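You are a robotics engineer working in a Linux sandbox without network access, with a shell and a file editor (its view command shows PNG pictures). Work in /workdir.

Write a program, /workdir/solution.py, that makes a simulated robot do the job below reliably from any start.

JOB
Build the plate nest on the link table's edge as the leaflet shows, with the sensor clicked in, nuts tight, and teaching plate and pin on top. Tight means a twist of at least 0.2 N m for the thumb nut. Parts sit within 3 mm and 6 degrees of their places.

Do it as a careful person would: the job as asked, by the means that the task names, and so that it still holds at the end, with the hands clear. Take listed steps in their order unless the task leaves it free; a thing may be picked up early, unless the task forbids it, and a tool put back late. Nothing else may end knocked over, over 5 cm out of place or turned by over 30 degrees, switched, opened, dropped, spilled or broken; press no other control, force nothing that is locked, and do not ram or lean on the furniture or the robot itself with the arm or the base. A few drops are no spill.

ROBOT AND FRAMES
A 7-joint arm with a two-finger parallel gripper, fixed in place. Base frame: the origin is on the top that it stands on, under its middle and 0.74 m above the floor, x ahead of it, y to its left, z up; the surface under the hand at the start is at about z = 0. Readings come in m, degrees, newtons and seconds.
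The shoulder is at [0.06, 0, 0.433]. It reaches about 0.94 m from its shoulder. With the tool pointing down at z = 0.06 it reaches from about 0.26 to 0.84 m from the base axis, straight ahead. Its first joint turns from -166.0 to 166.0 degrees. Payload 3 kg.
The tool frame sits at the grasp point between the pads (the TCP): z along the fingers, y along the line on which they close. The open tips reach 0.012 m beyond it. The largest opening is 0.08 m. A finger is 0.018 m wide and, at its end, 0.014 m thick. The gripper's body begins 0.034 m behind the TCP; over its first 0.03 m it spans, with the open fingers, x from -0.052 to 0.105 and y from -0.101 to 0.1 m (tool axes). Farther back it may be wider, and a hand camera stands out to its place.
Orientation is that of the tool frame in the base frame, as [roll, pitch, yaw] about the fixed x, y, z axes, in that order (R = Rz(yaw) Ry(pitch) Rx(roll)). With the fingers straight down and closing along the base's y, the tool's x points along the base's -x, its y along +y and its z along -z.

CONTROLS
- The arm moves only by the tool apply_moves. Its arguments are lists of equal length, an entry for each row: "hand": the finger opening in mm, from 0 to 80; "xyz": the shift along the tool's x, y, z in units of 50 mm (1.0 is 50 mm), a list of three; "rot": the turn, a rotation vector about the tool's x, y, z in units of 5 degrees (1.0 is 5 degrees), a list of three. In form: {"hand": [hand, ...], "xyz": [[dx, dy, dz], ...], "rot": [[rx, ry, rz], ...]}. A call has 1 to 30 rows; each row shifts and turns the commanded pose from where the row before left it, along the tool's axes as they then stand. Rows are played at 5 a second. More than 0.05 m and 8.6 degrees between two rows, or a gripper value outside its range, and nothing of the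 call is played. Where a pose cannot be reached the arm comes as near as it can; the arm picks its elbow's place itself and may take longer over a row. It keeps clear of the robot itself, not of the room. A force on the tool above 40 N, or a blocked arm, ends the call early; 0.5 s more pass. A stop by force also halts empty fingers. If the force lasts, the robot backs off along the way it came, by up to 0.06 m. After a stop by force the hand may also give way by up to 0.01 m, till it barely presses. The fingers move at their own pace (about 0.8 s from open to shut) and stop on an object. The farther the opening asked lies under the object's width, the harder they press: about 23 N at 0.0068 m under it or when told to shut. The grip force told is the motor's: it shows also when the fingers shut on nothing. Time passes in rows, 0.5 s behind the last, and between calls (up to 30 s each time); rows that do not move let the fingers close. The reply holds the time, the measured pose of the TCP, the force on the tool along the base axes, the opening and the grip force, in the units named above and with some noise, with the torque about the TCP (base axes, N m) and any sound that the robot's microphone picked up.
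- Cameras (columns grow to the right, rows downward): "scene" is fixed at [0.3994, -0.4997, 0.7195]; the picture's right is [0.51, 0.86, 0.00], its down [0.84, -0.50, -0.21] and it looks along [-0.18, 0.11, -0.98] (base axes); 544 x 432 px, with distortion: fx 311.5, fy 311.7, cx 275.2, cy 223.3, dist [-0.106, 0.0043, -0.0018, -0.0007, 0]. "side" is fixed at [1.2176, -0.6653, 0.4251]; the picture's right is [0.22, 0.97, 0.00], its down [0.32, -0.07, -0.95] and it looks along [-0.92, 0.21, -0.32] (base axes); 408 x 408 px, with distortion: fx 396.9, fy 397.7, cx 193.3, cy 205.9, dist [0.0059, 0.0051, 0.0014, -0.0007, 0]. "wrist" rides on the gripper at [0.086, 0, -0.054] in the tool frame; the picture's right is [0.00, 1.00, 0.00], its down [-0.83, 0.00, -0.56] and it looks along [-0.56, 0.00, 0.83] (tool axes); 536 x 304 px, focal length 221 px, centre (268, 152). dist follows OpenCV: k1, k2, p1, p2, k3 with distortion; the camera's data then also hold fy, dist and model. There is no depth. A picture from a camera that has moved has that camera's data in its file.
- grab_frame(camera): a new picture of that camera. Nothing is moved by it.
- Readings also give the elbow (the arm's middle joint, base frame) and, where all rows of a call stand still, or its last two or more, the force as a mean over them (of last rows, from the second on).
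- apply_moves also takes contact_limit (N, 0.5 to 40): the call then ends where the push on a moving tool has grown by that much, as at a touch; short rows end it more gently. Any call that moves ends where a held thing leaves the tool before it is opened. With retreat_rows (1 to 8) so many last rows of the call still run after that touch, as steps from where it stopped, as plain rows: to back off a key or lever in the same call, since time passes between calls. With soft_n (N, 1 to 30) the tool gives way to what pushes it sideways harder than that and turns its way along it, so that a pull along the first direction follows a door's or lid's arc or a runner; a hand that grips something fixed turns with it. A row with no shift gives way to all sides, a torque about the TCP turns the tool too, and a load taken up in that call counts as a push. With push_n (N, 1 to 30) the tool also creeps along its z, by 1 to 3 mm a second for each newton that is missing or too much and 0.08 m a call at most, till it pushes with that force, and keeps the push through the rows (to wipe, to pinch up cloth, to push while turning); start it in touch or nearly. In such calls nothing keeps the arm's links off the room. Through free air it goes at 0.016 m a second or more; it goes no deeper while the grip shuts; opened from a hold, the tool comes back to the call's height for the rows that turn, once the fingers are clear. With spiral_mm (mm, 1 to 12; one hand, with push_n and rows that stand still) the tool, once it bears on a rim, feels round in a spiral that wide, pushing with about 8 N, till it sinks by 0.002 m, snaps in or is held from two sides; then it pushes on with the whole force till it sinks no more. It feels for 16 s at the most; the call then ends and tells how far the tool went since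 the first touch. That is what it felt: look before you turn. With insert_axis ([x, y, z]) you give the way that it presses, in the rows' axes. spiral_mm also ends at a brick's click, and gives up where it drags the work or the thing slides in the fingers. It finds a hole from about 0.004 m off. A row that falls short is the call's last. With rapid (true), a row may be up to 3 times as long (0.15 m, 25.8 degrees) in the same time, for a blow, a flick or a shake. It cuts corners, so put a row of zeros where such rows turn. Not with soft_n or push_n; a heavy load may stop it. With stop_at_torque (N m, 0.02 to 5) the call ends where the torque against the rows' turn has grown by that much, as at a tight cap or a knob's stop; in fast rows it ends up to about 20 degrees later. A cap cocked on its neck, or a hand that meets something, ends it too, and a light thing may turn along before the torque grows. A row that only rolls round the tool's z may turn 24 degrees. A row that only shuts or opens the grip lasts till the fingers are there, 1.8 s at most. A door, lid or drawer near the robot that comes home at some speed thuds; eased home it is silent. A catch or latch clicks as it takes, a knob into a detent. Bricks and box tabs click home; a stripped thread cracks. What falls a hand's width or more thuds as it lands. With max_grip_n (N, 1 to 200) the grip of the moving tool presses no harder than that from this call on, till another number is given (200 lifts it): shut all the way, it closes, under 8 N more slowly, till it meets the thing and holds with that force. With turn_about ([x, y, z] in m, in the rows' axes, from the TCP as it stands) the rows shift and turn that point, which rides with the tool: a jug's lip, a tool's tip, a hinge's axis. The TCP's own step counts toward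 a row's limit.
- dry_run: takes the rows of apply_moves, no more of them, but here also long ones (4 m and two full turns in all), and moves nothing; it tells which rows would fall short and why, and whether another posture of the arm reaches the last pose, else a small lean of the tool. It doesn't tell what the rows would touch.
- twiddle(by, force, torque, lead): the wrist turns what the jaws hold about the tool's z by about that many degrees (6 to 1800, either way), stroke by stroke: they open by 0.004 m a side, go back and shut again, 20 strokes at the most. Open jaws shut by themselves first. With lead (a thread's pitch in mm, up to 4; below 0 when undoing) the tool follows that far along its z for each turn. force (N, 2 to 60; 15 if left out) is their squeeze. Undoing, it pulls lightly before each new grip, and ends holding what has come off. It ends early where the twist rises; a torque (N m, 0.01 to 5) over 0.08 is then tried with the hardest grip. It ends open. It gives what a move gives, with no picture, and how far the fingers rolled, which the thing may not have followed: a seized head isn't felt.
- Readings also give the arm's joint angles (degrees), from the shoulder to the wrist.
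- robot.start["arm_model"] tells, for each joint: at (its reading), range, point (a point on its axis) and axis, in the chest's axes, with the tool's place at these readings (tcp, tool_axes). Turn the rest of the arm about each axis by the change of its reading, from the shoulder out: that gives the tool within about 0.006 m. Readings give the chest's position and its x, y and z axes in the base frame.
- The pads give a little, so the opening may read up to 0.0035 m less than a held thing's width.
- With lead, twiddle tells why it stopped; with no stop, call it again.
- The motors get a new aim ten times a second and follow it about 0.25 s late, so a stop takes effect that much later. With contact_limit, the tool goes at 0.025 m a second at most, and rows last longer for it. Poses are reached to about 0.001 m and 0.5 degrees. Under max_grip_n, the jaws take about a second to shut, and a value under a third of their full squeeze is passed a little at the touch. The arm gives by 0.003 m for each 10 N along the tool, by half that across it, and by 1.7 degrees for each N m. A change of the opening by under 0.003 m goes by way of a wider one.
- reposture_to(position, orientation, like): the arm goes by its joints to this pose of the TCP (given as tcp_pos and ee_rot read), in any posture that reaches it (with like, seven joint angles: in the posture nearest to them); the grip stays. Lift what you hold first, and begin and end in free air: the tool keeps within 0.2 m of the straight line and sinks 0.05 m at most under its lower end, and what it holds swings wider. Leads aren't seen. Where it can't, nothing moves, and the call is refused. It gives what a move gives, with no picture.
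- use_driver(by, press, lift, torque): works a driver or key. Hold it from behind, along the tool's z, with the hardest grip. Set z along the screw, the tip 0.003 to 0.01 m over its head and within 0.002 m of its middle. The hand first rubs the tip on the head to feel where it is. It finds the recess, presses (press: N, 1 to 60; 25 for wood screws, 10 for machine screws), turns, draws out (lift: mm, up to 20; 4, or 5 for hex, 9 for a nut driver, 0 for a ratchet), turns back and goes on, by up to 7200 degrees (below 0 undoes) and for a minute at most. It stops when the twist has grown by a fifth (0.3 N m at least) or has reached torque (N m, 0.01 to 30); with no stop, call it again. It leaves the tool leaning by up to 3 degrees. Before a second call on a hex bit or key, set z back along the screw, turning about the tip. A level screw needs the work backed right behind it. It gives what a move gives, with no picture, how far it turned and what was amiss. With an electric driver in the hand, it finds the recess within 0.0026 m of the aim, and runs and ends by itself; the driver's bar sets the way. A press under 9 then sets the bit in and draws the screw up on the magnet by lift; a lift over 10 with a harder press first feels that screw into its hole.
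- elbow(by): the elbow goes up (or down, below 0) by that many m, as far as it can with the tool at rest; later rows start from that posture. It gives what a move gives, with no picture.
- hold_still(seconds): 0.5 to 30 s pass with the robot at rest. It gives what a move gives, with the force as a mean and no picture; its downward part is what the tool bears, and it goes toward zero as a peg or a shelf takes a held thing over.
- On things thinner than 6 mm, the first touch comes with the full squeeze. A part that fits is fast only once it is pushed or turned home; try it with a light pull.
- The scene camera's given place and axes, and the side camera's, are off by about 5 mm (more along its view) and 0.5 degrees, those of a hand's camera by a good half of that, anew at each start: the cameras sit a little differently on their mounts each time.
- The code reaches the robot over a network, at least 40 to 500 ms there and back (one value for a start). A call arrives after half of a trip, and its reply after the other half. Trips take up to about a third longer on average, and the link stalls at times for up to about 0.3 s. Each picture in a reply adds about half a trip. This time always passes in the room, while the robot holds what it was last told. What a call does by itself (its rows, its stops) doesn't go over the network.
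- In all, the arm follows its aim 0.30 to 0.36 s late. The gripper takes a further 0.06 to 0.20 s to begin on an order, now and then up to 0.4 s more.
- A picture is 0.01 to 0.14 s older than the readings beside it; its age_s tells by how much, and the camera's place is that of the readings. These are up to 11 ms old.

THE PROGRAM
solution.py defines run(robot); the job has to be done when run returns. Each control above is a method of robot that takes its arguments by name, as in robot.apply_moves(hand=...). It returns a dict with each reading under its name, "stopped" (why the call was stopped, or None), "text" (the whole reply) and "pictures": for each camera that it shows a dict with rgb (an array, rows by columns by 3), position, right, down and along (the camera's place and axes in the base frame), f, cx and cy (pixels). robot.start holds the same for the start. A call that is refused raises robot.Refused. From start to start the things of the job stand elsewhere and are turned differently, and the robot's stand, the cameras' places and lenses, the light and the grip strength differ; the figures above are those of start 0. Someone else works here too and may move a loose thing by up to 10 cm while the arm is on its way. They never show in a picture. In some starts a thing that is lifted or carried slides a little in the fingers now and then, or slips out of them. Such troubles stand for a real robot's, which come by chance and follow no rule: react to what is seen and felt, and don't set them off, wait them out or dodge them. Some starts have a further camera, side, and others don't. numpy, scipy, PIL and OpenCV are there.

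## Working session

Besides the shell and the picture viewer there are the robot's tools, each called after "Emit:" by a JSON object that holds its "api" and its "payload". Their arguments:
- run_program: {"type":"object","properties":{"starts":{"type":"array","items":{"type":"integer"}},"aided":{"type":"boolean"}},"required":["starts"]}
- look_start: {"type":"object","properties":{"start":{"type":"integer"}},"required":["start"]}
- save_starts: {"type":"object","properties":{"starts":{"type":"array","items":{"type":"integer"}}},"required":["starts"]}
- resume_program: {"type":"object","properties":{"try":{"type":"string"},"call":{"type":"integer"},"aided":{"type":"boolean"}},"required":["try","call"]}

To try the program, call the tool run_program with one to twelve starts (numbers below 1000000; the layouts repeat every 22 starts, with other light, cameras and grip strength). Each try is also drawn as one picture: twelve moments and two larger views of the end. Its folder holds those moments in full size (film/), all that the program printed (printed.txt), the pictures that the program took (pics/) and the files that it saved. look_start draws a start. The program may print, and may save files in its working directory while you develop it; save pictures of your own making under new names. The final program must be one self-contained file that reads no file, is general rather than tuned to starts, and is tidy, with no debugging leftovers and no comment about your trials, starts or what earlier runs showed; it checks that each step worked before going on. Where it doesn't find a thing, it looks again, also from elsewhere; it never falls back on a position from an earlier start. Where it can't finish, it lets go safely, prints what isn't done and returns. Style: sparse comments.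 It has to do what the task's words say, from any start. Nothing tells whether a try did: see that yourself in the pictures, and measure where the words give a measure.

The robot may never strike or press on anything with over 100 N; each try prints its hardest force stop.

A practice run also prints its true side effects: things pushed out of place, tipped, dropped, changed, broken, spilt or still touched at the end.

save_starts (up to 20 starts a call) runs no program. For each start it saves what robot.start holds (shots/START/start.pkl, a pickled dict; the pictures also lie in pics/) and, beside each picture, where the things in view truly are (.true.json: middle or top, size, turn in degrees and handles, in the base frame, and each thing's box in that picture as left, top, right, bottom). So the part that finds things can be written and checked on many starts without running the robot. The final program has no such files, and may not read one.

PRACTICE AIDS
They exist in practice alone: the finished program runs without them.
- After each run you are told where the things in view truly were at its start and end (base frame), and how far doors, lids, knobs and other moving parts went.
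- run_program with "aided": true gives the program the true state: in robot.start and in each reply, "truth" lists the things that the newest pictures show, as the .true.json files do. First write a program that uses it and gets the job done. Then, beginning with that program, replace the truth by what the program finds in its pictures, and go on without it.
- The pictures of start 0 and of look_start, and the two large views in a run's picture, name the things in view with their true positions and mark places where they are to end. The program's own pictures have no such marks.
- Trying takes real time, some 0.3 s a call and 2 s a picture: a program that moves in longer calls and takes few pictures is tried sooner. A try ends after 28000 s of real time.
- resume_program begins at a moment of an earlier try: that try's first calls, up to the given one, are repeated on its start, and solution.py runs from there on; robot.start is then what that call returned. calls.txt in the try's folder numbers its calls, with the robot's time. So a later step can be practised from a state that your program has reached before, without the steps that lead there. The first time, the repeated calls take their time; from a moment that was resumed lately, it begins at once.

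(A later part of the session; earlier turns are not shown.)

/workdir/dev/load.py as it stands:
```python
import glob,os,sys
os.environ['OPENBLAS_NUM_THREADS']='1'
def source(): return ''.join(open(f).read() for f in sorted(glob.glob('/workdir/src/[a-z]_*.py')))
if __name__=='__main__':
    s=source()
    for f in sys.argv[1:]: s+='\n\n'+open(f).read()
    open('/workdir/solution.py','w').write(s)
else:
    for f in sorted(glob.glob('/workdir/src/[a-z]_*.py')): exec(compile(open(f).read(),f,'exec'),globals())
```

View /workdir/view/ends028.png

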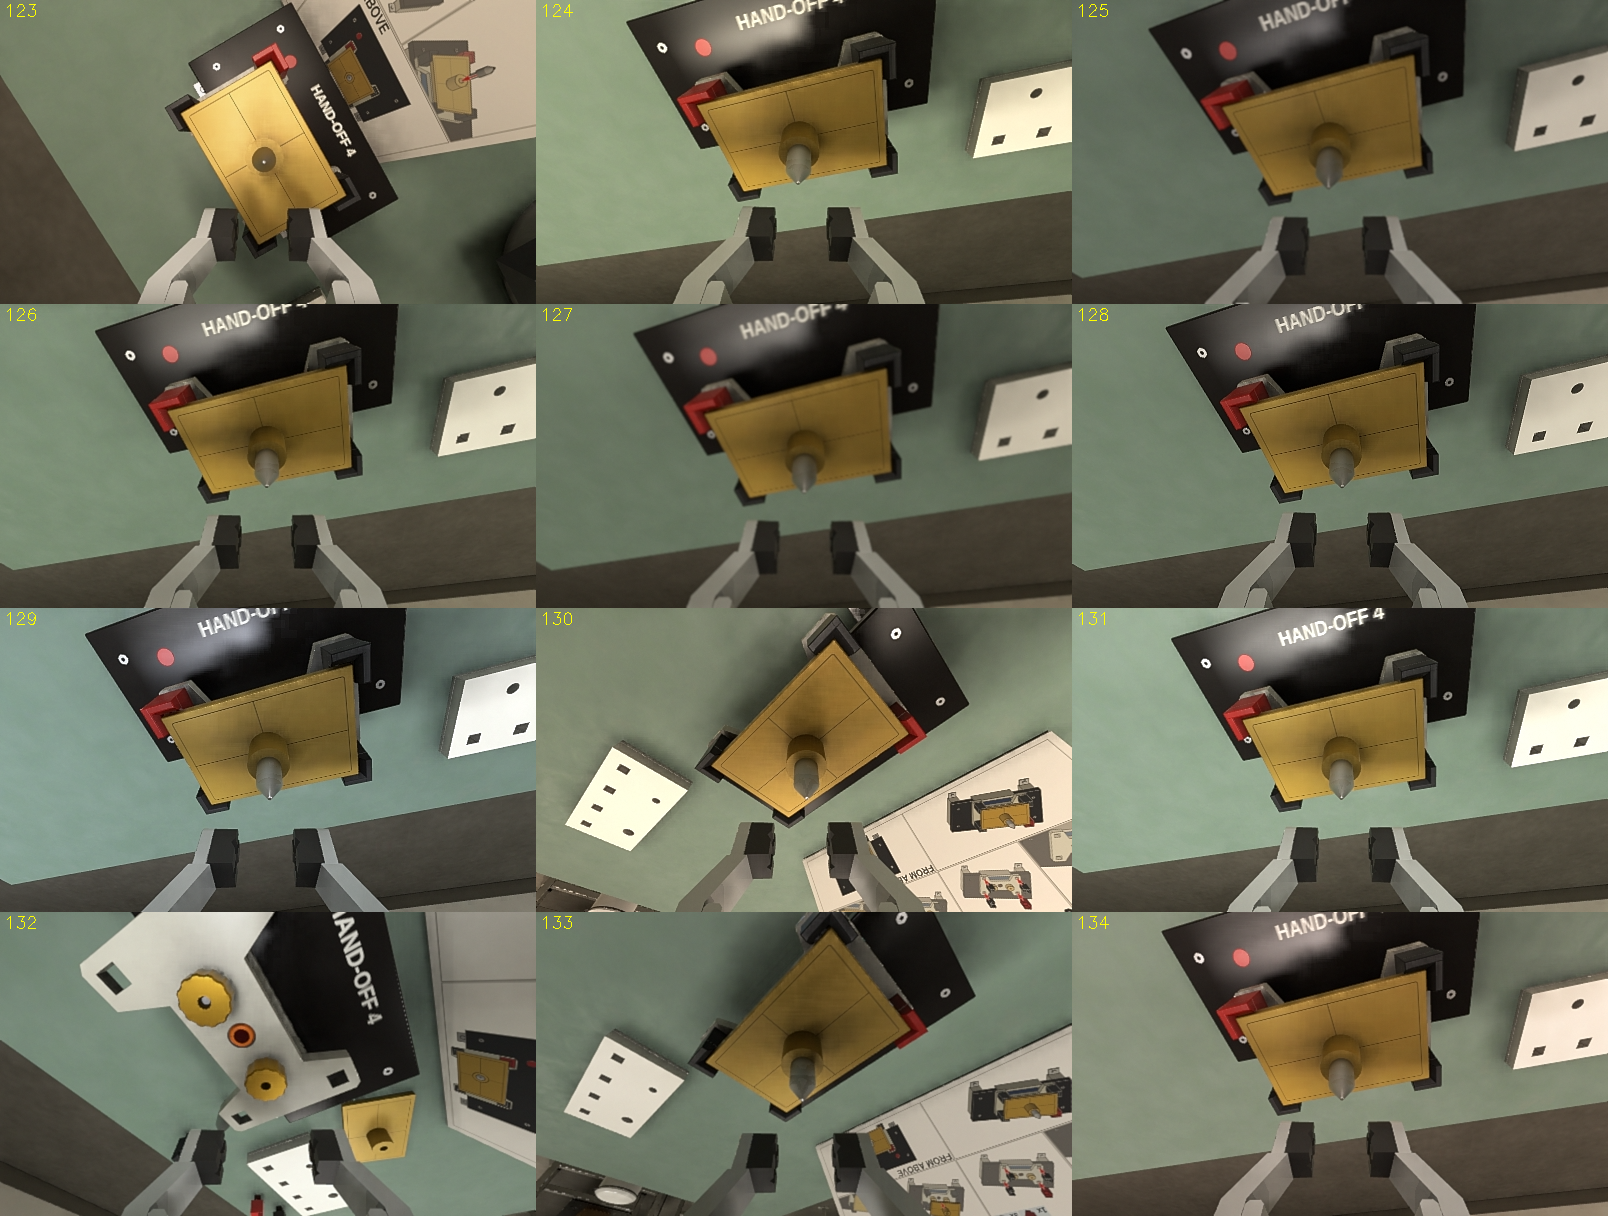

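View /workdir/view/s134.png

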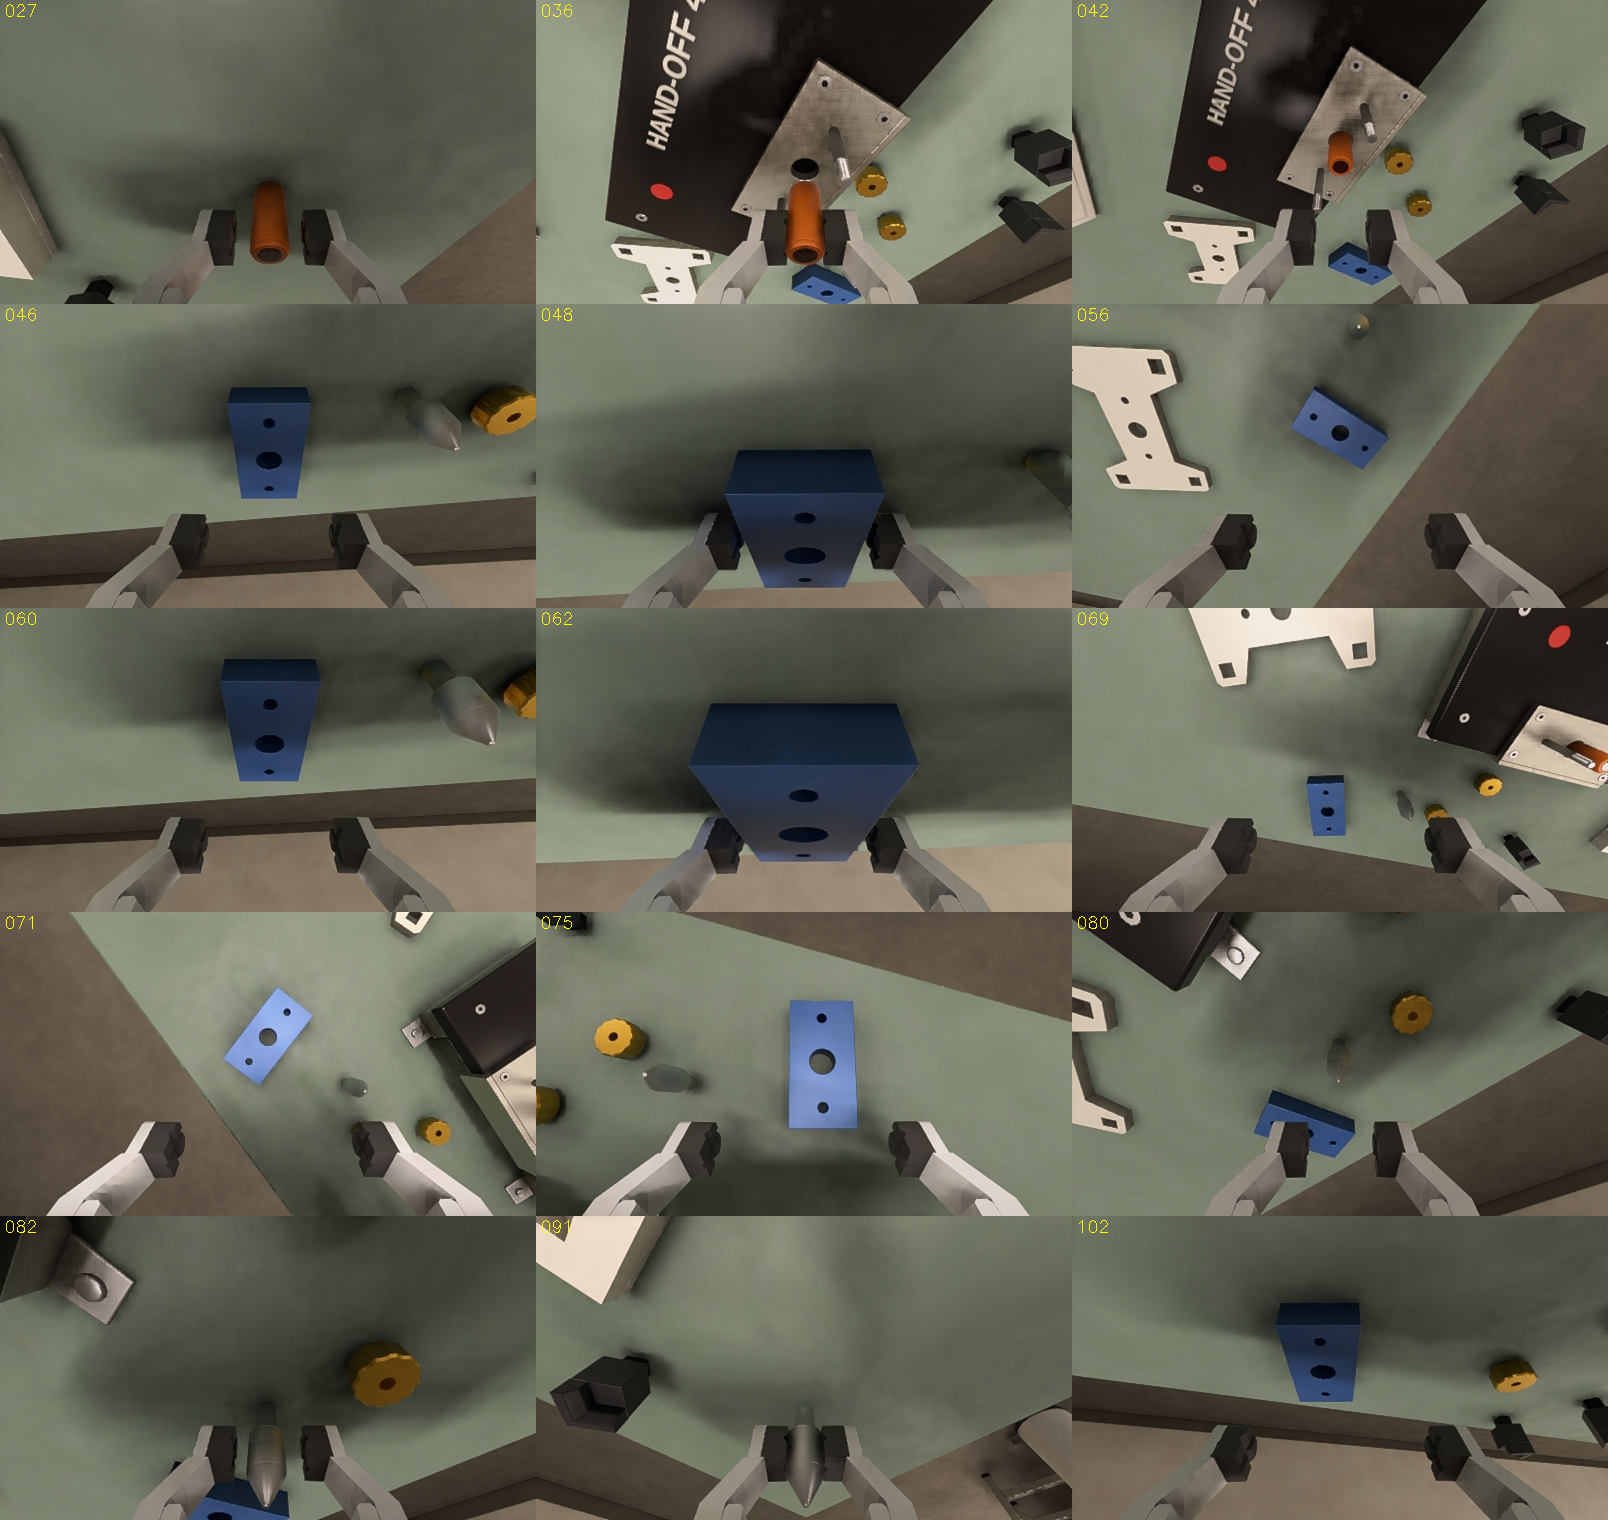

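```bash
cd /workdir && ls runs/028_start132; tail -5 runs/028_start132/calls.txt; cat runs/028_start132/printed.txt; df -h /workdir | tail -1; free -g | head -2; python3 dev/load.py dev/rec.py; wc -l solution.py
```

```text
pics
printed.txt
solution.py
Trying again: the arm was stopped on its way.
Trying again: the second nut does not get tight.
Trying again: the second nut does not get tight.
/dev/vda        252G  3.7G   78G   5% /
               total        used        free      shared  buff/cache   available
Mem:               3           0           3           0           0           3
2337 solution.pytail: cannot open 'runs/028_start132/calls.txt' for reading: No such file or directory
```

Emit:
{"api": "run_program", "payload": {"starts": [123,124,132,134]}}

```text
start 123: the program ran to its end; ended at 853 s after 365 calls; force stops 0; side effects: none; picture: runs/029_start123/film.png
truly, at the start (base frame, m): height spacer middle [0.446, -0.501, 0.009], turned 44.0 degrees; nest deck middle [0.29, -0.559, 0.005], turned 65.0 degrees; corner guide middle [0.443, 0.085, 0.022], turned -7.0 degrees; corner guide middle [0.419, -0.186, 0.022], turned -121.0 degrees; corner guide middle [0.468, -0.057, 0.022], turned 112.0 degrees; corner guide middle [0.335, -0.191, 0.022], turned 79.0 degrees; teaching plate middle [0.222, -0.1, 0.015], turned -36.0 degrees; teaching pin middle [0.372, -0.315, 0.025], turned -110.0 degrees; plate sensor middle [0.383, 0.128, 0.018], turned 136.0 degrees; thumb nut middle [0.395, -0.271, 0.009], turned -12.0 degrees; thumb nut middle [0.452, -0.419, 0.009], turned -36.0 degrees; leaflet middle [0.095, -0.473, 0.133], turned 89.0 degrees
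truly, at the end (base frame, m): height spacer middle [0.3, -0.35, 0.061], turned -90.0 degrees; nest deck middle [0.3, -0.35, 0.075], turned -90.0 degrees; corner guide middle [0.341, -0.288, 0.089], turned 0.0 degrees; corner guide middle [0.26, -0.411, 0.089], turned 180.0 degrees; corner guide middle [0.341, -0.412, 0.089], turned -90.0 degrees; corner guide middle [0.26, -0.289, 0.089], turned 90.0 degrees; teaching plate middle [0.301, -0.349, 0.116], turned 90.0 degrees; teaching pin middle [0.301, -0.349, 0.136], turned -47.0 degrees; plate sensor middle [0.3, -0.35, 0.063], turned 76.0 degrees; thumb nut middle [0.3, -0.38, 0.088], turned 8.0 degrees; thumb nut middle [0.3, -0.32, 0.088], turned -25.0 degrees; leaflet middle [0.095, -0.473, 0.133], turned 89.0 degrees; parts holder middle [0.38, -0.05, 0.01], turned 90.0 degrees
Trying again: the arm was stopped on its way.
Trying again: the third black guide is not where it was.
The plate nest is built.
cpu 49 real 1125 calls 365

start 124: the program ran to its end; ended at 785 s after 407 calls; force stops 0; side effects: none; picture: runs/029_start124/film.png
truly, at the start (base frame, m): height spacer middle [0.741, 0.345, 0.009], turned 175.0 degrees; nest deck middle [0.851, 0.18, 0.005], turned -86.0 degrees; corner guide middle [0.465, 0.451, 0.022], turned -163.0 degrees; corner guide middle [0.267, 0.265, 0.022], turned 102.0 degrees; corner guide middle [0.394, 0.422, 0.022], turned -28.0 degrees; corner guide middle [0.415, 0.238, 0.011], turned -70.0 degrees; teaching plate middle [0.295, 0.167, 0.015], turned -178.0 degrees; teaching pin middle [0.406, 0.172, 0.025], turned -50.0 degrees; plate sensor middle [0.122, 0.443, 0.018], turned 141.0 degrees; thumb nut middle [0.172, 0.476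, 0.009], turned 54.0 degrees; thumb nut middle [0.493, 0.343, 0.009], turned -164.0 degrees; leaflet middle [0.554, -0.008, 0.133], turned -178.0 degrees
truly, at the end (base frame, m): height spacer middle [0.55, 0.299, 0.061], turned 180.0 degrees; nest deck middle [0.55, 0.299, 0.075], turned 180.0 degrees; corner guide middle [0.488, 0.259, 0.089], turned 180.0 degrees; corner guide middle [0.612, 0.259, 0.089], turned -90.0 degrees; corner guide middle [0.488, 0.34, 0.089], turned 90.0 degrees; corner guide middle [0.612, 0.34, 0.089], turned 0.0 degrees; teaching plate middle [0.551, 0.298, 0.116], turned 180.0 degrees; teaching pin middle [0.551, 0.298, 0.136], turned 39.0 degrees; plate sensor middle [0.55, 0.3, 0.063], turned -11.0 degrees; thumb nut middle [0.52, 0.3, 0.088], turned 36.0 degrees; thumb nut middle [0.58, 0.3, 0.088], turned 125.0 degrees; leaflet middle [0.554, -0.008, 0.133], turned -178.0 degrees; parts holder middle [0.25, 0.38, 0.01], turned 180.0 degrees
Trying again: the third black guide was missed.
The plate nest is built.
cpu 63 real 1029 calls 407

start 132: the program ran to its end; ended at 1470 s after 711 calls; force stops 0; side effects: none; picture: runs/029_start132/film.png
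truly, at the start (base frame, m): height spacer middle [0.059, -0.31, 0.009], turned -179.0 degrees; nest deck middle [0.035, -0.192, 0.005], turned -176.0 degrees; corner guide middle [0.68, -0.52, 0.022], turned -105.0 degrees; corner guide middle [0.622, -0.535, 0.022], turned -26.0 degrees; corner guide middle [0.426, -0.524, 0.022], turned -104.0 degrees; corner guide middle [0.471, -0.556, 0.022], turned -5.0 degrees; teaching plate middle [0.542, -0.298, 0.015], turned -16.0 degrees; teaching pin middle [0.398, -0.444, 0.025], turned -105.0 degrees; plate sensor middle [0.727, -0.307, 0.018], turned 177.0 degrees; thumb nut middle [0.203, -0.487, 0.009], turned 57.0 degrees; thumb nut middle [0.366, -0.393, 0.009], turned -44.0 degrees; leaflet middle [0.368, -0.11, 0.133], turned -2.0 degrees
truly, at the end (base frame, m): height spacer middle [0.3, -0.35, 0.061], turned -180.0 degrees; nest deck middle [0.3, -0.35, 0.075], turned 0.0 degrees; corner guide middle [0.362, -0.39, 0.089], turned -90.0 degrees; corner guide middle [0.238, -0.309, 0.089], turned 90.0 degrees; corner guide middle [0.362, -0.309, 0.089], turned 0.0 degrees; corner guide middle [0.239, -0.39, 0.089], turned -180.0 degrees; teaching plate middle [0.299, -0.349, 0.116], turned 0.0 degrees; teaching pin middle [0.3, -0.348, 0.136], turned -29.0 degrees; plate sensor middle [0.3, -0.35, 0.063], turned -149.0 degrees; thumb nut middle [0.33, -0.35, 0.088], turned -45.0 degrees; thumb nut middle [0.27, -0.35, 0.088], turned 80.0 degrees; leaflet middle [0.368, -0.11, 0.133], turned -2.0 degrees; parts holder middle [0.6, -0.43, 0.01], turned 0.0 degrees
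Trying again: the deck could not be got at.
Trying again: the arm was stopped on its way.
Trying again: the first nut does not get tight.
Trying again: the second nut does not get tight.
The plate nest is built.
cpu 26 real 2438 calls 711

start 134: the program ran to its end; ended at 632 s after 298 calls; force stops 0; side effects: none; picture: runs/029_start134/film.png
truly, at the start (base frame, m): height spacer middle [0.838, -0.138, 0.009], turned -143.0 degrees; nest deck middle [0.768, -0.329, 0.005], turned 157.0 degrees; corner guide middle [0.729, 0.067, 0.022], turned 158.0 degrees; corner guide middle [0.477, -0.181, 0.022], turned 99.0 degrees; corner guide middle [0.653, 0.059, 0.022], turned 11.0 degrees; corner guide middle [0.422, 0.312, 0.022], turned -15.0 degrees; teaching plate middle [0.382, 0.036, 0.015], turned 149.0 degrees; teaching pin middle [0.759, -0.096, 0.025], turned 168.0 degrees; plate sensor middle [0.263, 0.291, 0.018], turned 162.0 degrees; thumb nut middle [0.73, -0.048, 0.009], turned 21.0 degrees; thumb nut middle [0.661, -0.063, 0.009], turned 109.0 degrees; parts holder middle [0.445, 0.163, 0.01], turned 135.0 degrees; leaflet middle [0.432, -0.374, 0.133], turned 142.0 degrees
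truly, at the end (base frame, m): height spacer middle [0.601, -0.106, 0.061], turned 135.0 degrees; nest deck middle [0.601, -0.106, 0.075], turned 134.0 degrees; corner guide middle [0.587, -0.033, 0.089], turned 44.0 degrees; corner guide middle [0.615, -0.178, 0.089], turned -136.0 degrees; corner guide middle [0.529, -0.09, 0.089], turned 134.0 degrees; corner guide middle [0.673, -0.122, 0.089], turned -45.0 degrees; teaching plate middle [0.6, -0.106, 0.116], turned 134.0 degrees; teaching pin middle [0.599, -0.106, 0.136], turned 153.0 degrees; plate sensor middle [0.601, -0.106, 0.063], turned 42.0 degrees; thumb nut middle [0.58, -0.085, 0.088], turned -73.0 degrees; thumb nut middle [0.622, -0.127, 0.088], turned -178.0 degrees; leaflet middle [0.432, -0.374, 0.133], turned 142.0 degrees; parts holder middle [0.445, 0.163, 0.01], turned 135.0 degrees
The plate nest is built.
cpu 23 real 879 calls 298
```

```bash
cd /workdir && cp bak/solution_028.py solution.py; grep -E " gap " runs/029_start132/notes.txt | head -12; grep -n -E " turn |TROUBLE|seat (first|second) nut" runs/029_start132/notes.txt | cut -c1-120 | awk 'NR<=110'
```

```text
[32] gap 33.1 19.8
[44] gap 25.9 21.4
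[59] gap 15.4 21.2
[79] gap 43.9 21.0
[96] gap 49.8 20.4
[109] gap 49.8 21.0
[125] gap 25.8 21.4
[371] gap 26.0 20.9
[619] gap 21.5 20.9
[636] gap 21.6 21.0
[651] gap 21.9 20.8
[667] gap 21.4 21.2
22:[21] TROUBLE the deck could not be got at
67:[98] TROUBLE the arm was stopped on its way
87:[134] seat first nut e0.55 c0.97 px208 at [ 269.9 -349.8   85.8] up1.00 [-0.   0.4 -0.1] 0.4 proud e0.32 [-0.4 -0.1  
88:[139] turn 270 left 5.3 -0.05 [-0.9 -0.2  1.8] [-1.9, -0.9, 6.3] 
89:[144] turn 270 left 4.6 0.04 [-0.   0.1  0.3] [-1.1, 1.2, 3.0] 
90:[149] turn 270 left 3.8 0.03 [ 0.3 -0.  -2.3] [1.2, 0.1, 0.7] 
91:[154] turn 270 left 3.1 0.03 [ 0.7  0.7 -1.5] [3.4, 1.7, -0.1] 
92:[159] turn 270 left 2.3 -0.01 [ 0.1  0.2 -2.1] [-0.1, -0.6, 0.7] 
93:[164] turn 270 left 1.6 0.04 [-0.2 -0.  -2.7] [0.6, 0.5, 0.6] 
94:[169] turn 252 left 0.9 0.03 [ 0.2  0.3 -2.3] [-2.7, 1.2, 2.7] 
95:[170] turn 18 left 0.8 0.02 [ 0.3  0.3 -2.4] [0.1, 1.0, 3.9] 
96:[175] turn 140 left 0.5 0.05 [-0. -0. -3.] [0.5, 1.1, -0.3] 
97:[176] turn 130 left 0.1 0.07 [ 0.1  0.2 -2.9] [0.0, -1.0, -3.5] 
99:[181] turn 6 left 0.1 -0.08 [-0.   0.4 -1.6] [-1.2, 0.5, 0.3] 
100:[182] turn 4 left 0.1 0.06 [ 0.2 -0.  -1.6] [-0.3, -0.3, 0.8] 
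101:[183] turn 4 left 0.1 0.05 [ 0.2  0.1 -1.6] [-0.1, 0.2, 0.5] 
103:[184] turn 8 left 0.0 -0.12 [ 0.2  0.1 -1.6] [0.4, 0.2, -0.3] 
104:[185] turn 4 left 0.0 0.13 [ 0.2  0.1 -1.7] [-0.3, -0.3, 0.1] 
105:[186] turn 4 left 0.0 0.2 [ 0.2  0.1 -1.6] [0.4, -0.2, -0.2] 
107:[187] turn 4 left 0.0 -0.23 [ 0.2 -0.1 -1.6] [1.6, -0.7, -0.2] 
108:[188] turn 4 left -0.0 0.13 [ 0.2  0.1 -1.6] [0.3, 1.0, -0.1] 
109:[189] turn 4 left -0.0 0.29 [ 0.2  0.2 -1.5] [-0.8, -1.2, -2.1] 
110:[190] turn 140 left -0.4 -0.07 [ 0.1  0.3 -0.5] [0.2, 0.3, 2.8] 
112:[191] turn 8 left -0.4 -0.2 [ 0.4 -0.4 -0.4] [0.0, -0.1, 1.7] 
113:[192] turn 4 left -0.4 0.29 [ 0.3 -0.3 -0.3] [-0.2, -0.4, -2.6] 
114:[193] turn 4 left -0.5 0.23 [ 0.3 -0.5 -0.2] [-1.3, 0.0, -0.3] 
115:[194] turn 71 left -0.7 0.14 [ 0.3  0.3 -0.5] [-0.7, 0.7, 0.3] 
116:[199] turn 4 left -0.7 0.04 [-0.   0.3 -0. ] [-0.2, -3.5, 0.3] 
118:[200] turn 8 left -0.7 -0.16 [ 0.1  0.2 -0.1] [0.7, -0.2, 0.4] 
119:[201] turn 4 left -0.7 0.29 [ 0.1  0.3 -0.1] [-0.2, -1.1, 0.2] 
120:[202] turn 4 left -0.7 0.14 [-0.3  1.   0.1] [-0.8, -0.8, 0.5] 
122:[203] turn 24 left -0.8 -0.02 [-0.  -0.2 -0. ] [0.1, 0.3, 0.0] 
123:[204] turn 4 left -0.8 0.21 [-0.  -0.3  0.1] [-0.6, 0.2, 0.0] 
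124:[205] turn 4 left -0.8 0.18 [0.1 0.1 0.2] [-2.0, 1.0, -0.6] 
126:[206] turn 23 left -0.9 -0.01 [0.3 0.2 0.3] [0.9, -2.3, 1.2] 
127:[207] turn 4 left -0.9 0.23 [1.  1.1 0.3] [1.1, -0.9, 0.6] 
128:[208] turn 4 left -0.9 0.18 [1.  1.1 0.3] [0.4, 0.5, 0.5] 
130:[209] turn 53 left -1.0 0.02 [ 0.5 -0.2  0.7] [0.5, 0.4, 1.0] 
131:[210] turn 4 left -1.0 0.23 [ 1.  -0.3  0.7] [0.1, -1.0, -0.2] 
132:[211] turn 4 left -1.1 0.17 [ 0.6 -0.3  0.7] [3.2, -0.3, -0.1] 
134:[212] turn 22 left -1.1 -0.02 [ 0.3 -0.  -0.1] [-0.1, 0.4, 0.1] 
135:[213] turn 4 left -1.1 0.23 [ 0.4 -0.2 -0.1] [0.5, -0.2, -0.3] 
136:[214] turn 4 left -1.1 0.23 [ 0.6 -0.4 -0.1] [-2.5, -3.3, -0.5] 
138:[215] turn 24 left -1.2 -0.01 [ 0.4 -1.1  0.4] [-1.1, -0.2, 0.4] 
139:[216] turn 4 left -1.2 0.22 [ 0.3 -1.2  0.5] [-1.4, -0.3, 0.1] 
140:[217] turn 4 left -1.2 0.18 [ 0.2 -1.3  0.5] [-0.8, -0.3, -0.4] 
142:[218] turn 20 left -1.3 -0.06 [-0.2 -1.4  0.7] [-0.7, 0.8, 0.5] 
143:[219] turn 4 left -1.3 0.29 [-0.4 -1.5  0.7] [-1.7, -0.8, 0.2] 
144:[220] turn 4 left -1.3 0.23 [-0.6 -1.6  0.8] [3.3, 0.2, 0.4] 
146:[221] turn 23 left -1.4 -0.03 [-1.9 -1.6  0.9] [0.4, 0.4, -0.5] 
147:[222] turn 4 left -1.4 0.22 [-2.3 -1.8  0.9] [-1.8, 1.1, -0.2] 
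148:[223] turn 4 left -1.4 0.21 [-2.2 -1.5  0.9] [-3.7, 3.7, -2.1] 
150:[228] turn 16 left -1.4 -0.15 [ 0.4 -0.7 -0.5] [2.2, -2.1, -0.1] 
151:[229] turn 4 left -1.4 0.19 [ 0.1 -0.  -0.2] [0.4, -0.4, 3.3] 
152:[230] turn 4 left -1.5 0.21 [ 0.1  0.1 -0.2] [1.3, 2.3, 0.8] 
153:[231] turn 140 left -1.8 0.02 [ 0.4 -0.1 -0.1] [0.4, 0.4, 2.5] 
155:[232] turn 2 left -1.8 -0.22 [ 0.4 -0.1 -0.1] [-0.6, -0.2, 1.4] 
156:[233] turn 4 left -1.9 0.29 [ 0.4 -0.2 -0.1] [0.6, 0.1, 0.1] 
157:[234] turn 4 left -1.9 0.17 [ 0.2  0.1 -0.1] [-1.8, -2.4, -0.3] 
159:[235] turn 24 left -1.9 -0.02 [ 0.2 -0.3 -0.1] [-1.0, 0.5, -0.3] 
160:[236] turn 4 left -2.0 0.2 [ 0.2 -0.5 -0.1] [-3.6, -2.9, -0.9] 
161:[237] turn 4 left -2.0 0.18 [-0.  -0.9 -0.4] [-1.3, 0.8, 1.3] 
163:[238] turn 23 left -2.0 0.01 [-0.4 -0.5 -0.5] [-1.5, 1.2, 0.0] 
164:[239] turn 4 left -2.0 0.23 [-0.4 -0.7 -0.5] [-3.3, 0.9, -0.4] 
165:[240] turn 4 left -2.0 0.18 [-0.5 -0.6 -0.5] [-1.3, 0.8, 0.3] 
167:[241] turn 23 left -2.1 0.0 [-1.8 -1.4 -0.4] [0.0, -0.2, 0.6] 
168:[242] turn 4 left -2.1 0.23 [-1.7 -1.2 -0.4] [-0.4, 0.9, 0.8] 
169:[247] turn 4 left -2.1 0.03 [ 0.1  0.5 -0.1] [0.2, -0.4, -3.3] 
171:[248] turn 14 left -2.2 -0.23 [0.1 0.2 0.8] [-0.8, 0.5, 0.7] 
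172:[249] turn 4 left -2.2 0.15 [ 0.1 -0.   0.8] [-1.0, 0.3, 2.8] 
173:[250] turn 4 left -2.2 0.22 [ 0.1 -0.   0.7] [-0.5, 0.2, -1.2] 
174:[251] turn 140 left -2.6 -0.02 [0.1 0.3 0.1] [0.7, 1.0, 4.5] 
176:[252] turn 3 left -2.6 -0.2 [ 0.1  0.3 -0.1] [0.4, 0.4, 0.5] 
177:[253] turn 4 left -2.6 0.28 [ 0.3 -0.  -0.1] [0.2, 0.1, -0.8] 
178:[254] turn 4 left -2.6 0.22 [ 0.5 -0.2 -0.1] [1.2, 1.2, 0.2] 
180:[255] turn 25 left -2.7 0.02 [ 0.1  0.2 -0. ] [0.9, -0.1, -0.1] 
181:[256] turn 4 left -2.7 0.24 [ 0.1  0.3 -0. ] [0.6, -0.5, -0.2] 
182:[257] turn 4 left -2.7 0.03 [0.1 0.4 0.1] [0.5, 0.0, 0.7] 
184:[258] turn 0 left -2.7 -0.08 [0.1 0.2 0.3] [-0.1, -0.1, 0.0] 
185:[259] turn 4 left -2.7 0.11 [0.1 0.3 0.3] [-0.8, -2.4, 2.2] 
186:[260] turn 4 left -2.7 0.13 [0.1 0.3 0.1] [0.0, 0.0, 3.8] 
188:[261] turn 14 left -2.8 0.04 [ 0.4  0.8 -0. ] [-1.0, -1.1, 0.1] 
189:[262] turn 4 left -2.8 0.23 [ 0.4  1.  -0. ] [-0.7, 0.1, 0.5] 
190:[263] turn 4 left -2.8 0.2 [ 0.5  0.9 -0. ] [-0.6, -0.1, 0.9] 
192:[264] turn 0 left -2.8 -0.07 [ 0.5  0.9 -0. ] [1.3, -0.3, 0.6] 
193:[265] turn 4 left -2.8 0.12 [ 0.5  0.8 -0. ] [0.1, 1.2, -1.0] 
194:[266] turn 4 left -2.8 0.07 [ 0.4  0.7 -0.1] [0.2, 0.1, -0.6] 
196:[267] turn 13 left -2.8 -0.09 [-0.2 -0.2 -0. ] [-0.8, 1.3, -0.2] 
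197:[268] turn 4 left -2.9 0.27 [-0.1 -0.1  0.1] [-0.6, 0.5, 0.9] 
198:[273] turn 4 left -2.9 0.13 [ 0.7 -0.8 -0.3] [0.8, 3.5, 0.4] 
200:[274] turn 18 left -2.9 0.0 [-0.  -0.1 -0.4] [1.2, -0.1, -0.4] 
201:[275] turn 4 left -2.9 0.29 [-0.   0.3 -0.4] [0.8, 0.1, -0.8] 
202:[276] turn 4 left -2.9 0.19 [-0.   0.1 -0.4] [-0.1, -0.8, -0.5] 
204:[277] turn 116 left -3.3 0.01 [-0.8  0.7 -0.3] [-1.1, 1.1, 0.5] 
205:[278] turn 4 left -3.3 0.18 [-0.7  0.7 -0.3] [0.8, 0.2, 0.3] 
206:[279] turn 4 left -3.3 0.17 [-0.6  0.7 -0.3] [-0.2, 0.5, 0.0] 
208:[280] turn 22 left -3.3 -0.02 [-0.3  0.7 -0.7] [-0.3, 0.3, 1.3] 
209:[281] turn 4 left -3.4 0.19 [-0.4  0.8 -0.7] [-2.8, -1.5, -0.9] 
210:[282] turn 4 left -3.4 0.03 [-0.4  1.  -0.5] [0.2, 0.0, -1.0] 
212:[283] turn 19 left -3.4 -0.09 [ 0.3 -0.6  0.7] [0.7, -0.3, 0.2] 
213:[284] turn 4 left -3.4 0.16 [ 0.3 -0.6  0.7] [-0.1, 0.6, 2.5] 
214:[285] turn 4 left -3.4 0.24 [ 0.2 -0.8  0.6] [-3.0, -0.9, 1.3] 
216:[286] turn 23 left -3.5 0.06 [ 0.1 -0.   0.3] [-0.6, 0.8, 0.1] 
217:[287] turn 4 left -3.5 0.23 [-0.2 -0.5  0.3] [-1.2, 2.4, -0.3] 
218:[288] turn 4 left -3.5 0.2 [-0.4 -0.8  0.3] [-4.2, 1.7, -0.1] 
219:[289] turn 29 left -3.6 0.22 [-0.1 -0.   0.7] [-1.9, 2.6, -2.4] 
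220:[294] turn 4 left -3.6 0.16 [-0.1  0.5 -0.6] [4.2, 2.8, 0.3] 
221:[295] turn 4 left -3.6 0.19 [ 0.1  0.4 -0.6] [2.3, 1.4, -0.2] 
222:[296] turn 4 left -3.6 0.1 [-0.3  1.  -0.3] [5.4, 3.2, 0.9] 
223:[297] turn 4 left -3.7 0.07 [ 0.1  0.5 -0.3] [2.1, 1.0, -0.6] 
```

```bash
cd /workdir && for d in runs/02[479]_start*; do echo -n "$d: "; grep -E " gap [0-9.]+ [0-9.]+" $d/notes.txt | awk '$3>22&&$3<27{print $4}' | head -2 | tr '\n' ' '; echo; done; grep -B12 -A8 "TROUBLE" runs/029_start124/notes.txt | cut -c1-200;  grep -B6 -A3 "TROUBLE the \(deck\|arm\)" runs/029_start132/notes.txt | cut -c1-200; grep -B6 -A3 "TROUBLE the \(deck\|arm\)" runs/029_start123/notes.txt | cut -c1-200
```

```text
runs/024_start100: 31.1 31.0 
runs/024_start101: 32.8 33.2 
runs/024_start102: 34.6 35.0 
runs/024_start103: 24.1 24.0 
runs/024_start104: 40.1 40.2 
runs/024_start105: 22.0 21.4 
runs/024_start106: 33.9 34.0 
runs/024_start107: 26.0 26.1 
runs/024_start108: 23.1 22.8 
runs/024_start109: 29.2 29.3 
runs/024_start110: 27.9 28.3 
runs/024_start111: 24.0 24.1 
runs/027_start105: 
runs/027_start112: 37.1 36.4 
runs/027_start113: 29.7 29.7 
runs/027_start114: 22.5 23.7 
runs/027_start115: 23.9 24.5 
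runs/027_start116: 22.1 21.9 
runs/027_start117: 34.8 34.5 
runs/027_start118: 23.4 23.4 
runs/027_start119: 42.8 43.3 
runs/027_start120: 21.1 20.5 
runs/027_start121: 21.6 20.7 
runs/027_start122: 20.9 21.5 
runs/029_start123: 28.2 28.3 
runs/029_start124: 34.0 34.1 
runs/029_start132: 21.4 21.4 
runs/029_start134: 30.9 30.8 
[52] OUT third black guide inf None None
[52] OUT pin 0.3 (False, (0, 0, 0), 0.0) None
[57] hover pin e0.51 c0.63 px134 at [406.  171.9   0. ] up1.00 1 [ 0.6 -0.1  0. ]
[59] at pin e0.62 c0.62 px399 at [4.060e+02 1.717e+02 3.000e-01] up1.00 [-0.1 -0.2  0.3] arm [-0.7  1.   1.9]
[60] gap 15.1 33.7
[65] grip  e0.42 [-0.0, -0.1, 0.1, 0.4, -0.3, 0.0] e0.33 [-1.0, -0.1, 1.1, -0.3, 0.0, -0.0] e0.18 [-7.5, 0.1, -11.8, 0.1, 10.4, -0.0]
[67] STOP apply_moves stopped in row 8: the force on the tool changed by as much as was asked; the commanded pose now lies on the row's line, as far along as the 
[67] down [0.2 0.1 0.2]
[69] OUT third black guide 6.7 (True, (10, -3, 0), 0.0) None
[72] hover third black guide e0.44 c0.94 px122 at [412.7 258.8  10.9] up-0.00 1 [-0.1 -0.2  0. ]
[74] at third black guide e0.44 c0.94 px122 at [412.7 258.8  10.9] up-0.00 [ 0. -0.  0.] arm [-0.5  0.6 -1.9]
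[75] gap 0.0
[76] TROUBLE the third black guide was missed
[79] third black guide e0.44 c0.94 px122 at [412.7 258.8  10.9] up-0.00
[82] third black guide e0.19 c0.96 px487 at [490.3 296.4  55.8] up0.00
[84] third black guide e0.31 c0.58 px999 at [381.6 300.3  10.9] up0.00
[84] OUT third black guide 3.1 (True, (0, 0, 0), 0.0) None
[87] hover third black guide e0.36 c0.64 px1072 at [381.4 300.3  10.9] up-0.00 3 [-0.2  0.  -0. ]
[89] at third black guide e0.41 c0.77 px1690 at [381.5 300.2  10.7] up0.00 [ 0.1 -0.1 -0.2] arm [ 2.2 -2.9 -0.6]
[90] gap 42.2 34.2
[95] grip  e0.49 [-0.2, -0.1, 0.2, -0.1, -0.4, 0.3] e0.50 [-1.0, 0.0, 0.7, 0.0, -0.5, 0.5] e0.51 [-0.6, -0.1, 0.4, -0.0, -0.6, 0.5]
[16] second black guide e0.41 c0.79 px253 at [ 682.7 -518.5    0. ] up1.00
[16] third black guide e0.30 c0.87 px498 at [ 472.  -554.9    0. ] up1.00
[16] pin e0.55 c0.85 px387 at [ 397.5 -443.9    0. ] up1.00
[16] OUT deck inf None ('drag', ((-56.7, -40, 5), (np.float64(-1.0), np.float64(6.123233995736766e-17), np.float64(0.0)), 10, 0, 0), [-25.0, -25.0, 0.0, -0.0, -0.0, 30.0])
[20] hover deck e0.74 c0.80 px1454 at [  34.1 -191.8   -0. ] up1.00 1 [ 0.1  1.  -0. ]
[21] STOP apply_moves stopped in row 3: the force on the tool changed by as much as was asked; the commanded pose now lies on the row's line, as far along as the 
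[21] TROUBLE the deck could not be got at
[22] deck e0.74 c0.80 px1457 at [  34.3 -191.8   -0. ] up1.00
[25] deck e0.76 c0.79 px2260 at [  34.3 -191.9   -0. ] up1.00
[25] OUT deck inf None ('drag', ((-56.7, 40, 5), (np.float64(-1.0), np.float64(6.123233995736766e-17), np.float64(0.0)), 37, 0, 0), [-25.0, -25.0, 0.0, 0.0, -0.0, 30.0])
--
[89] seat spacer e0.55 c0.97 px545 at [ 299.3 -350.3   51.7] up1.00 [-0.6 -0.3 -0. ] 0.3 proud e0.46 [-1.1  0.4  3.2]
[89] PLAN deck 4.3 ((20, -20, 0), 0.0)
[93] hover deck e0.86 c0.72 px1300 at [  14.9 -225.7   -0. ] up1.00 1 [ 0.6  0.5 -0. ]
[95] at deck e0.82 c0.65 px2579 at [  15.  -225.8   -0.6] up1.00 [ 0.1 -0.1 -0.6] arm [-0.5  0.8 -0.8]
[96] gap 49.8 20.4
[98] STOP apply_moves stopped in row 2: the held thing left the tool; the commanded pose is now the measured one
[98] TROUBLE the arm was stopped on its way
[101] deck e0.80 c0.78 px970 at [   8.2 -244.4   -0. ] up1.00
[103] deck e0.82 c0.78 px1773 at [   8.2 -244.4   -0. ] up1.00
[103] PLAN deck 2.1 ((5, -10, 0), 0.0)
[53] seat spacer e0.65 c0.97 px470 at [ 300.  -350.    51.2] up1.00 [-0.3 -0.1 -0.6] 0.5 proud e0.36 [0.1 0.  1.6]
[53] PLAN deck 1.0 ((0, 0, 0), 0.0)
[56] hover deck e0.67 c0.64 px1520 at [ 290.1 -558.8   -0. ] up1.00 1 [ 0.  -0.5 -0. ]
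[58] at deck e0.73 c0.62 px3691 at [ 290.3 -558.8   -0.9] up1.00 [ 0.1  0.1 -0.9] arm [0.4 0.1 0.3]
[59] gap 49.6 27.9
[60] STOP apply_moves stopped in row 5: the held thing left the tool; the commanded pose is now the measured one
[60] TROUBLE the arm was stopped on its way
[63] deck e0.63 c0.74 px886 at [ 286.7 -563.5   -0. ] up1.00
[65] deck e0.70 c0.75 px1688 at [ 287.  -563.9   -0. ] up1.00
[65] PLAN deck 1.4 ((5, 0, 0), 0.0)
```

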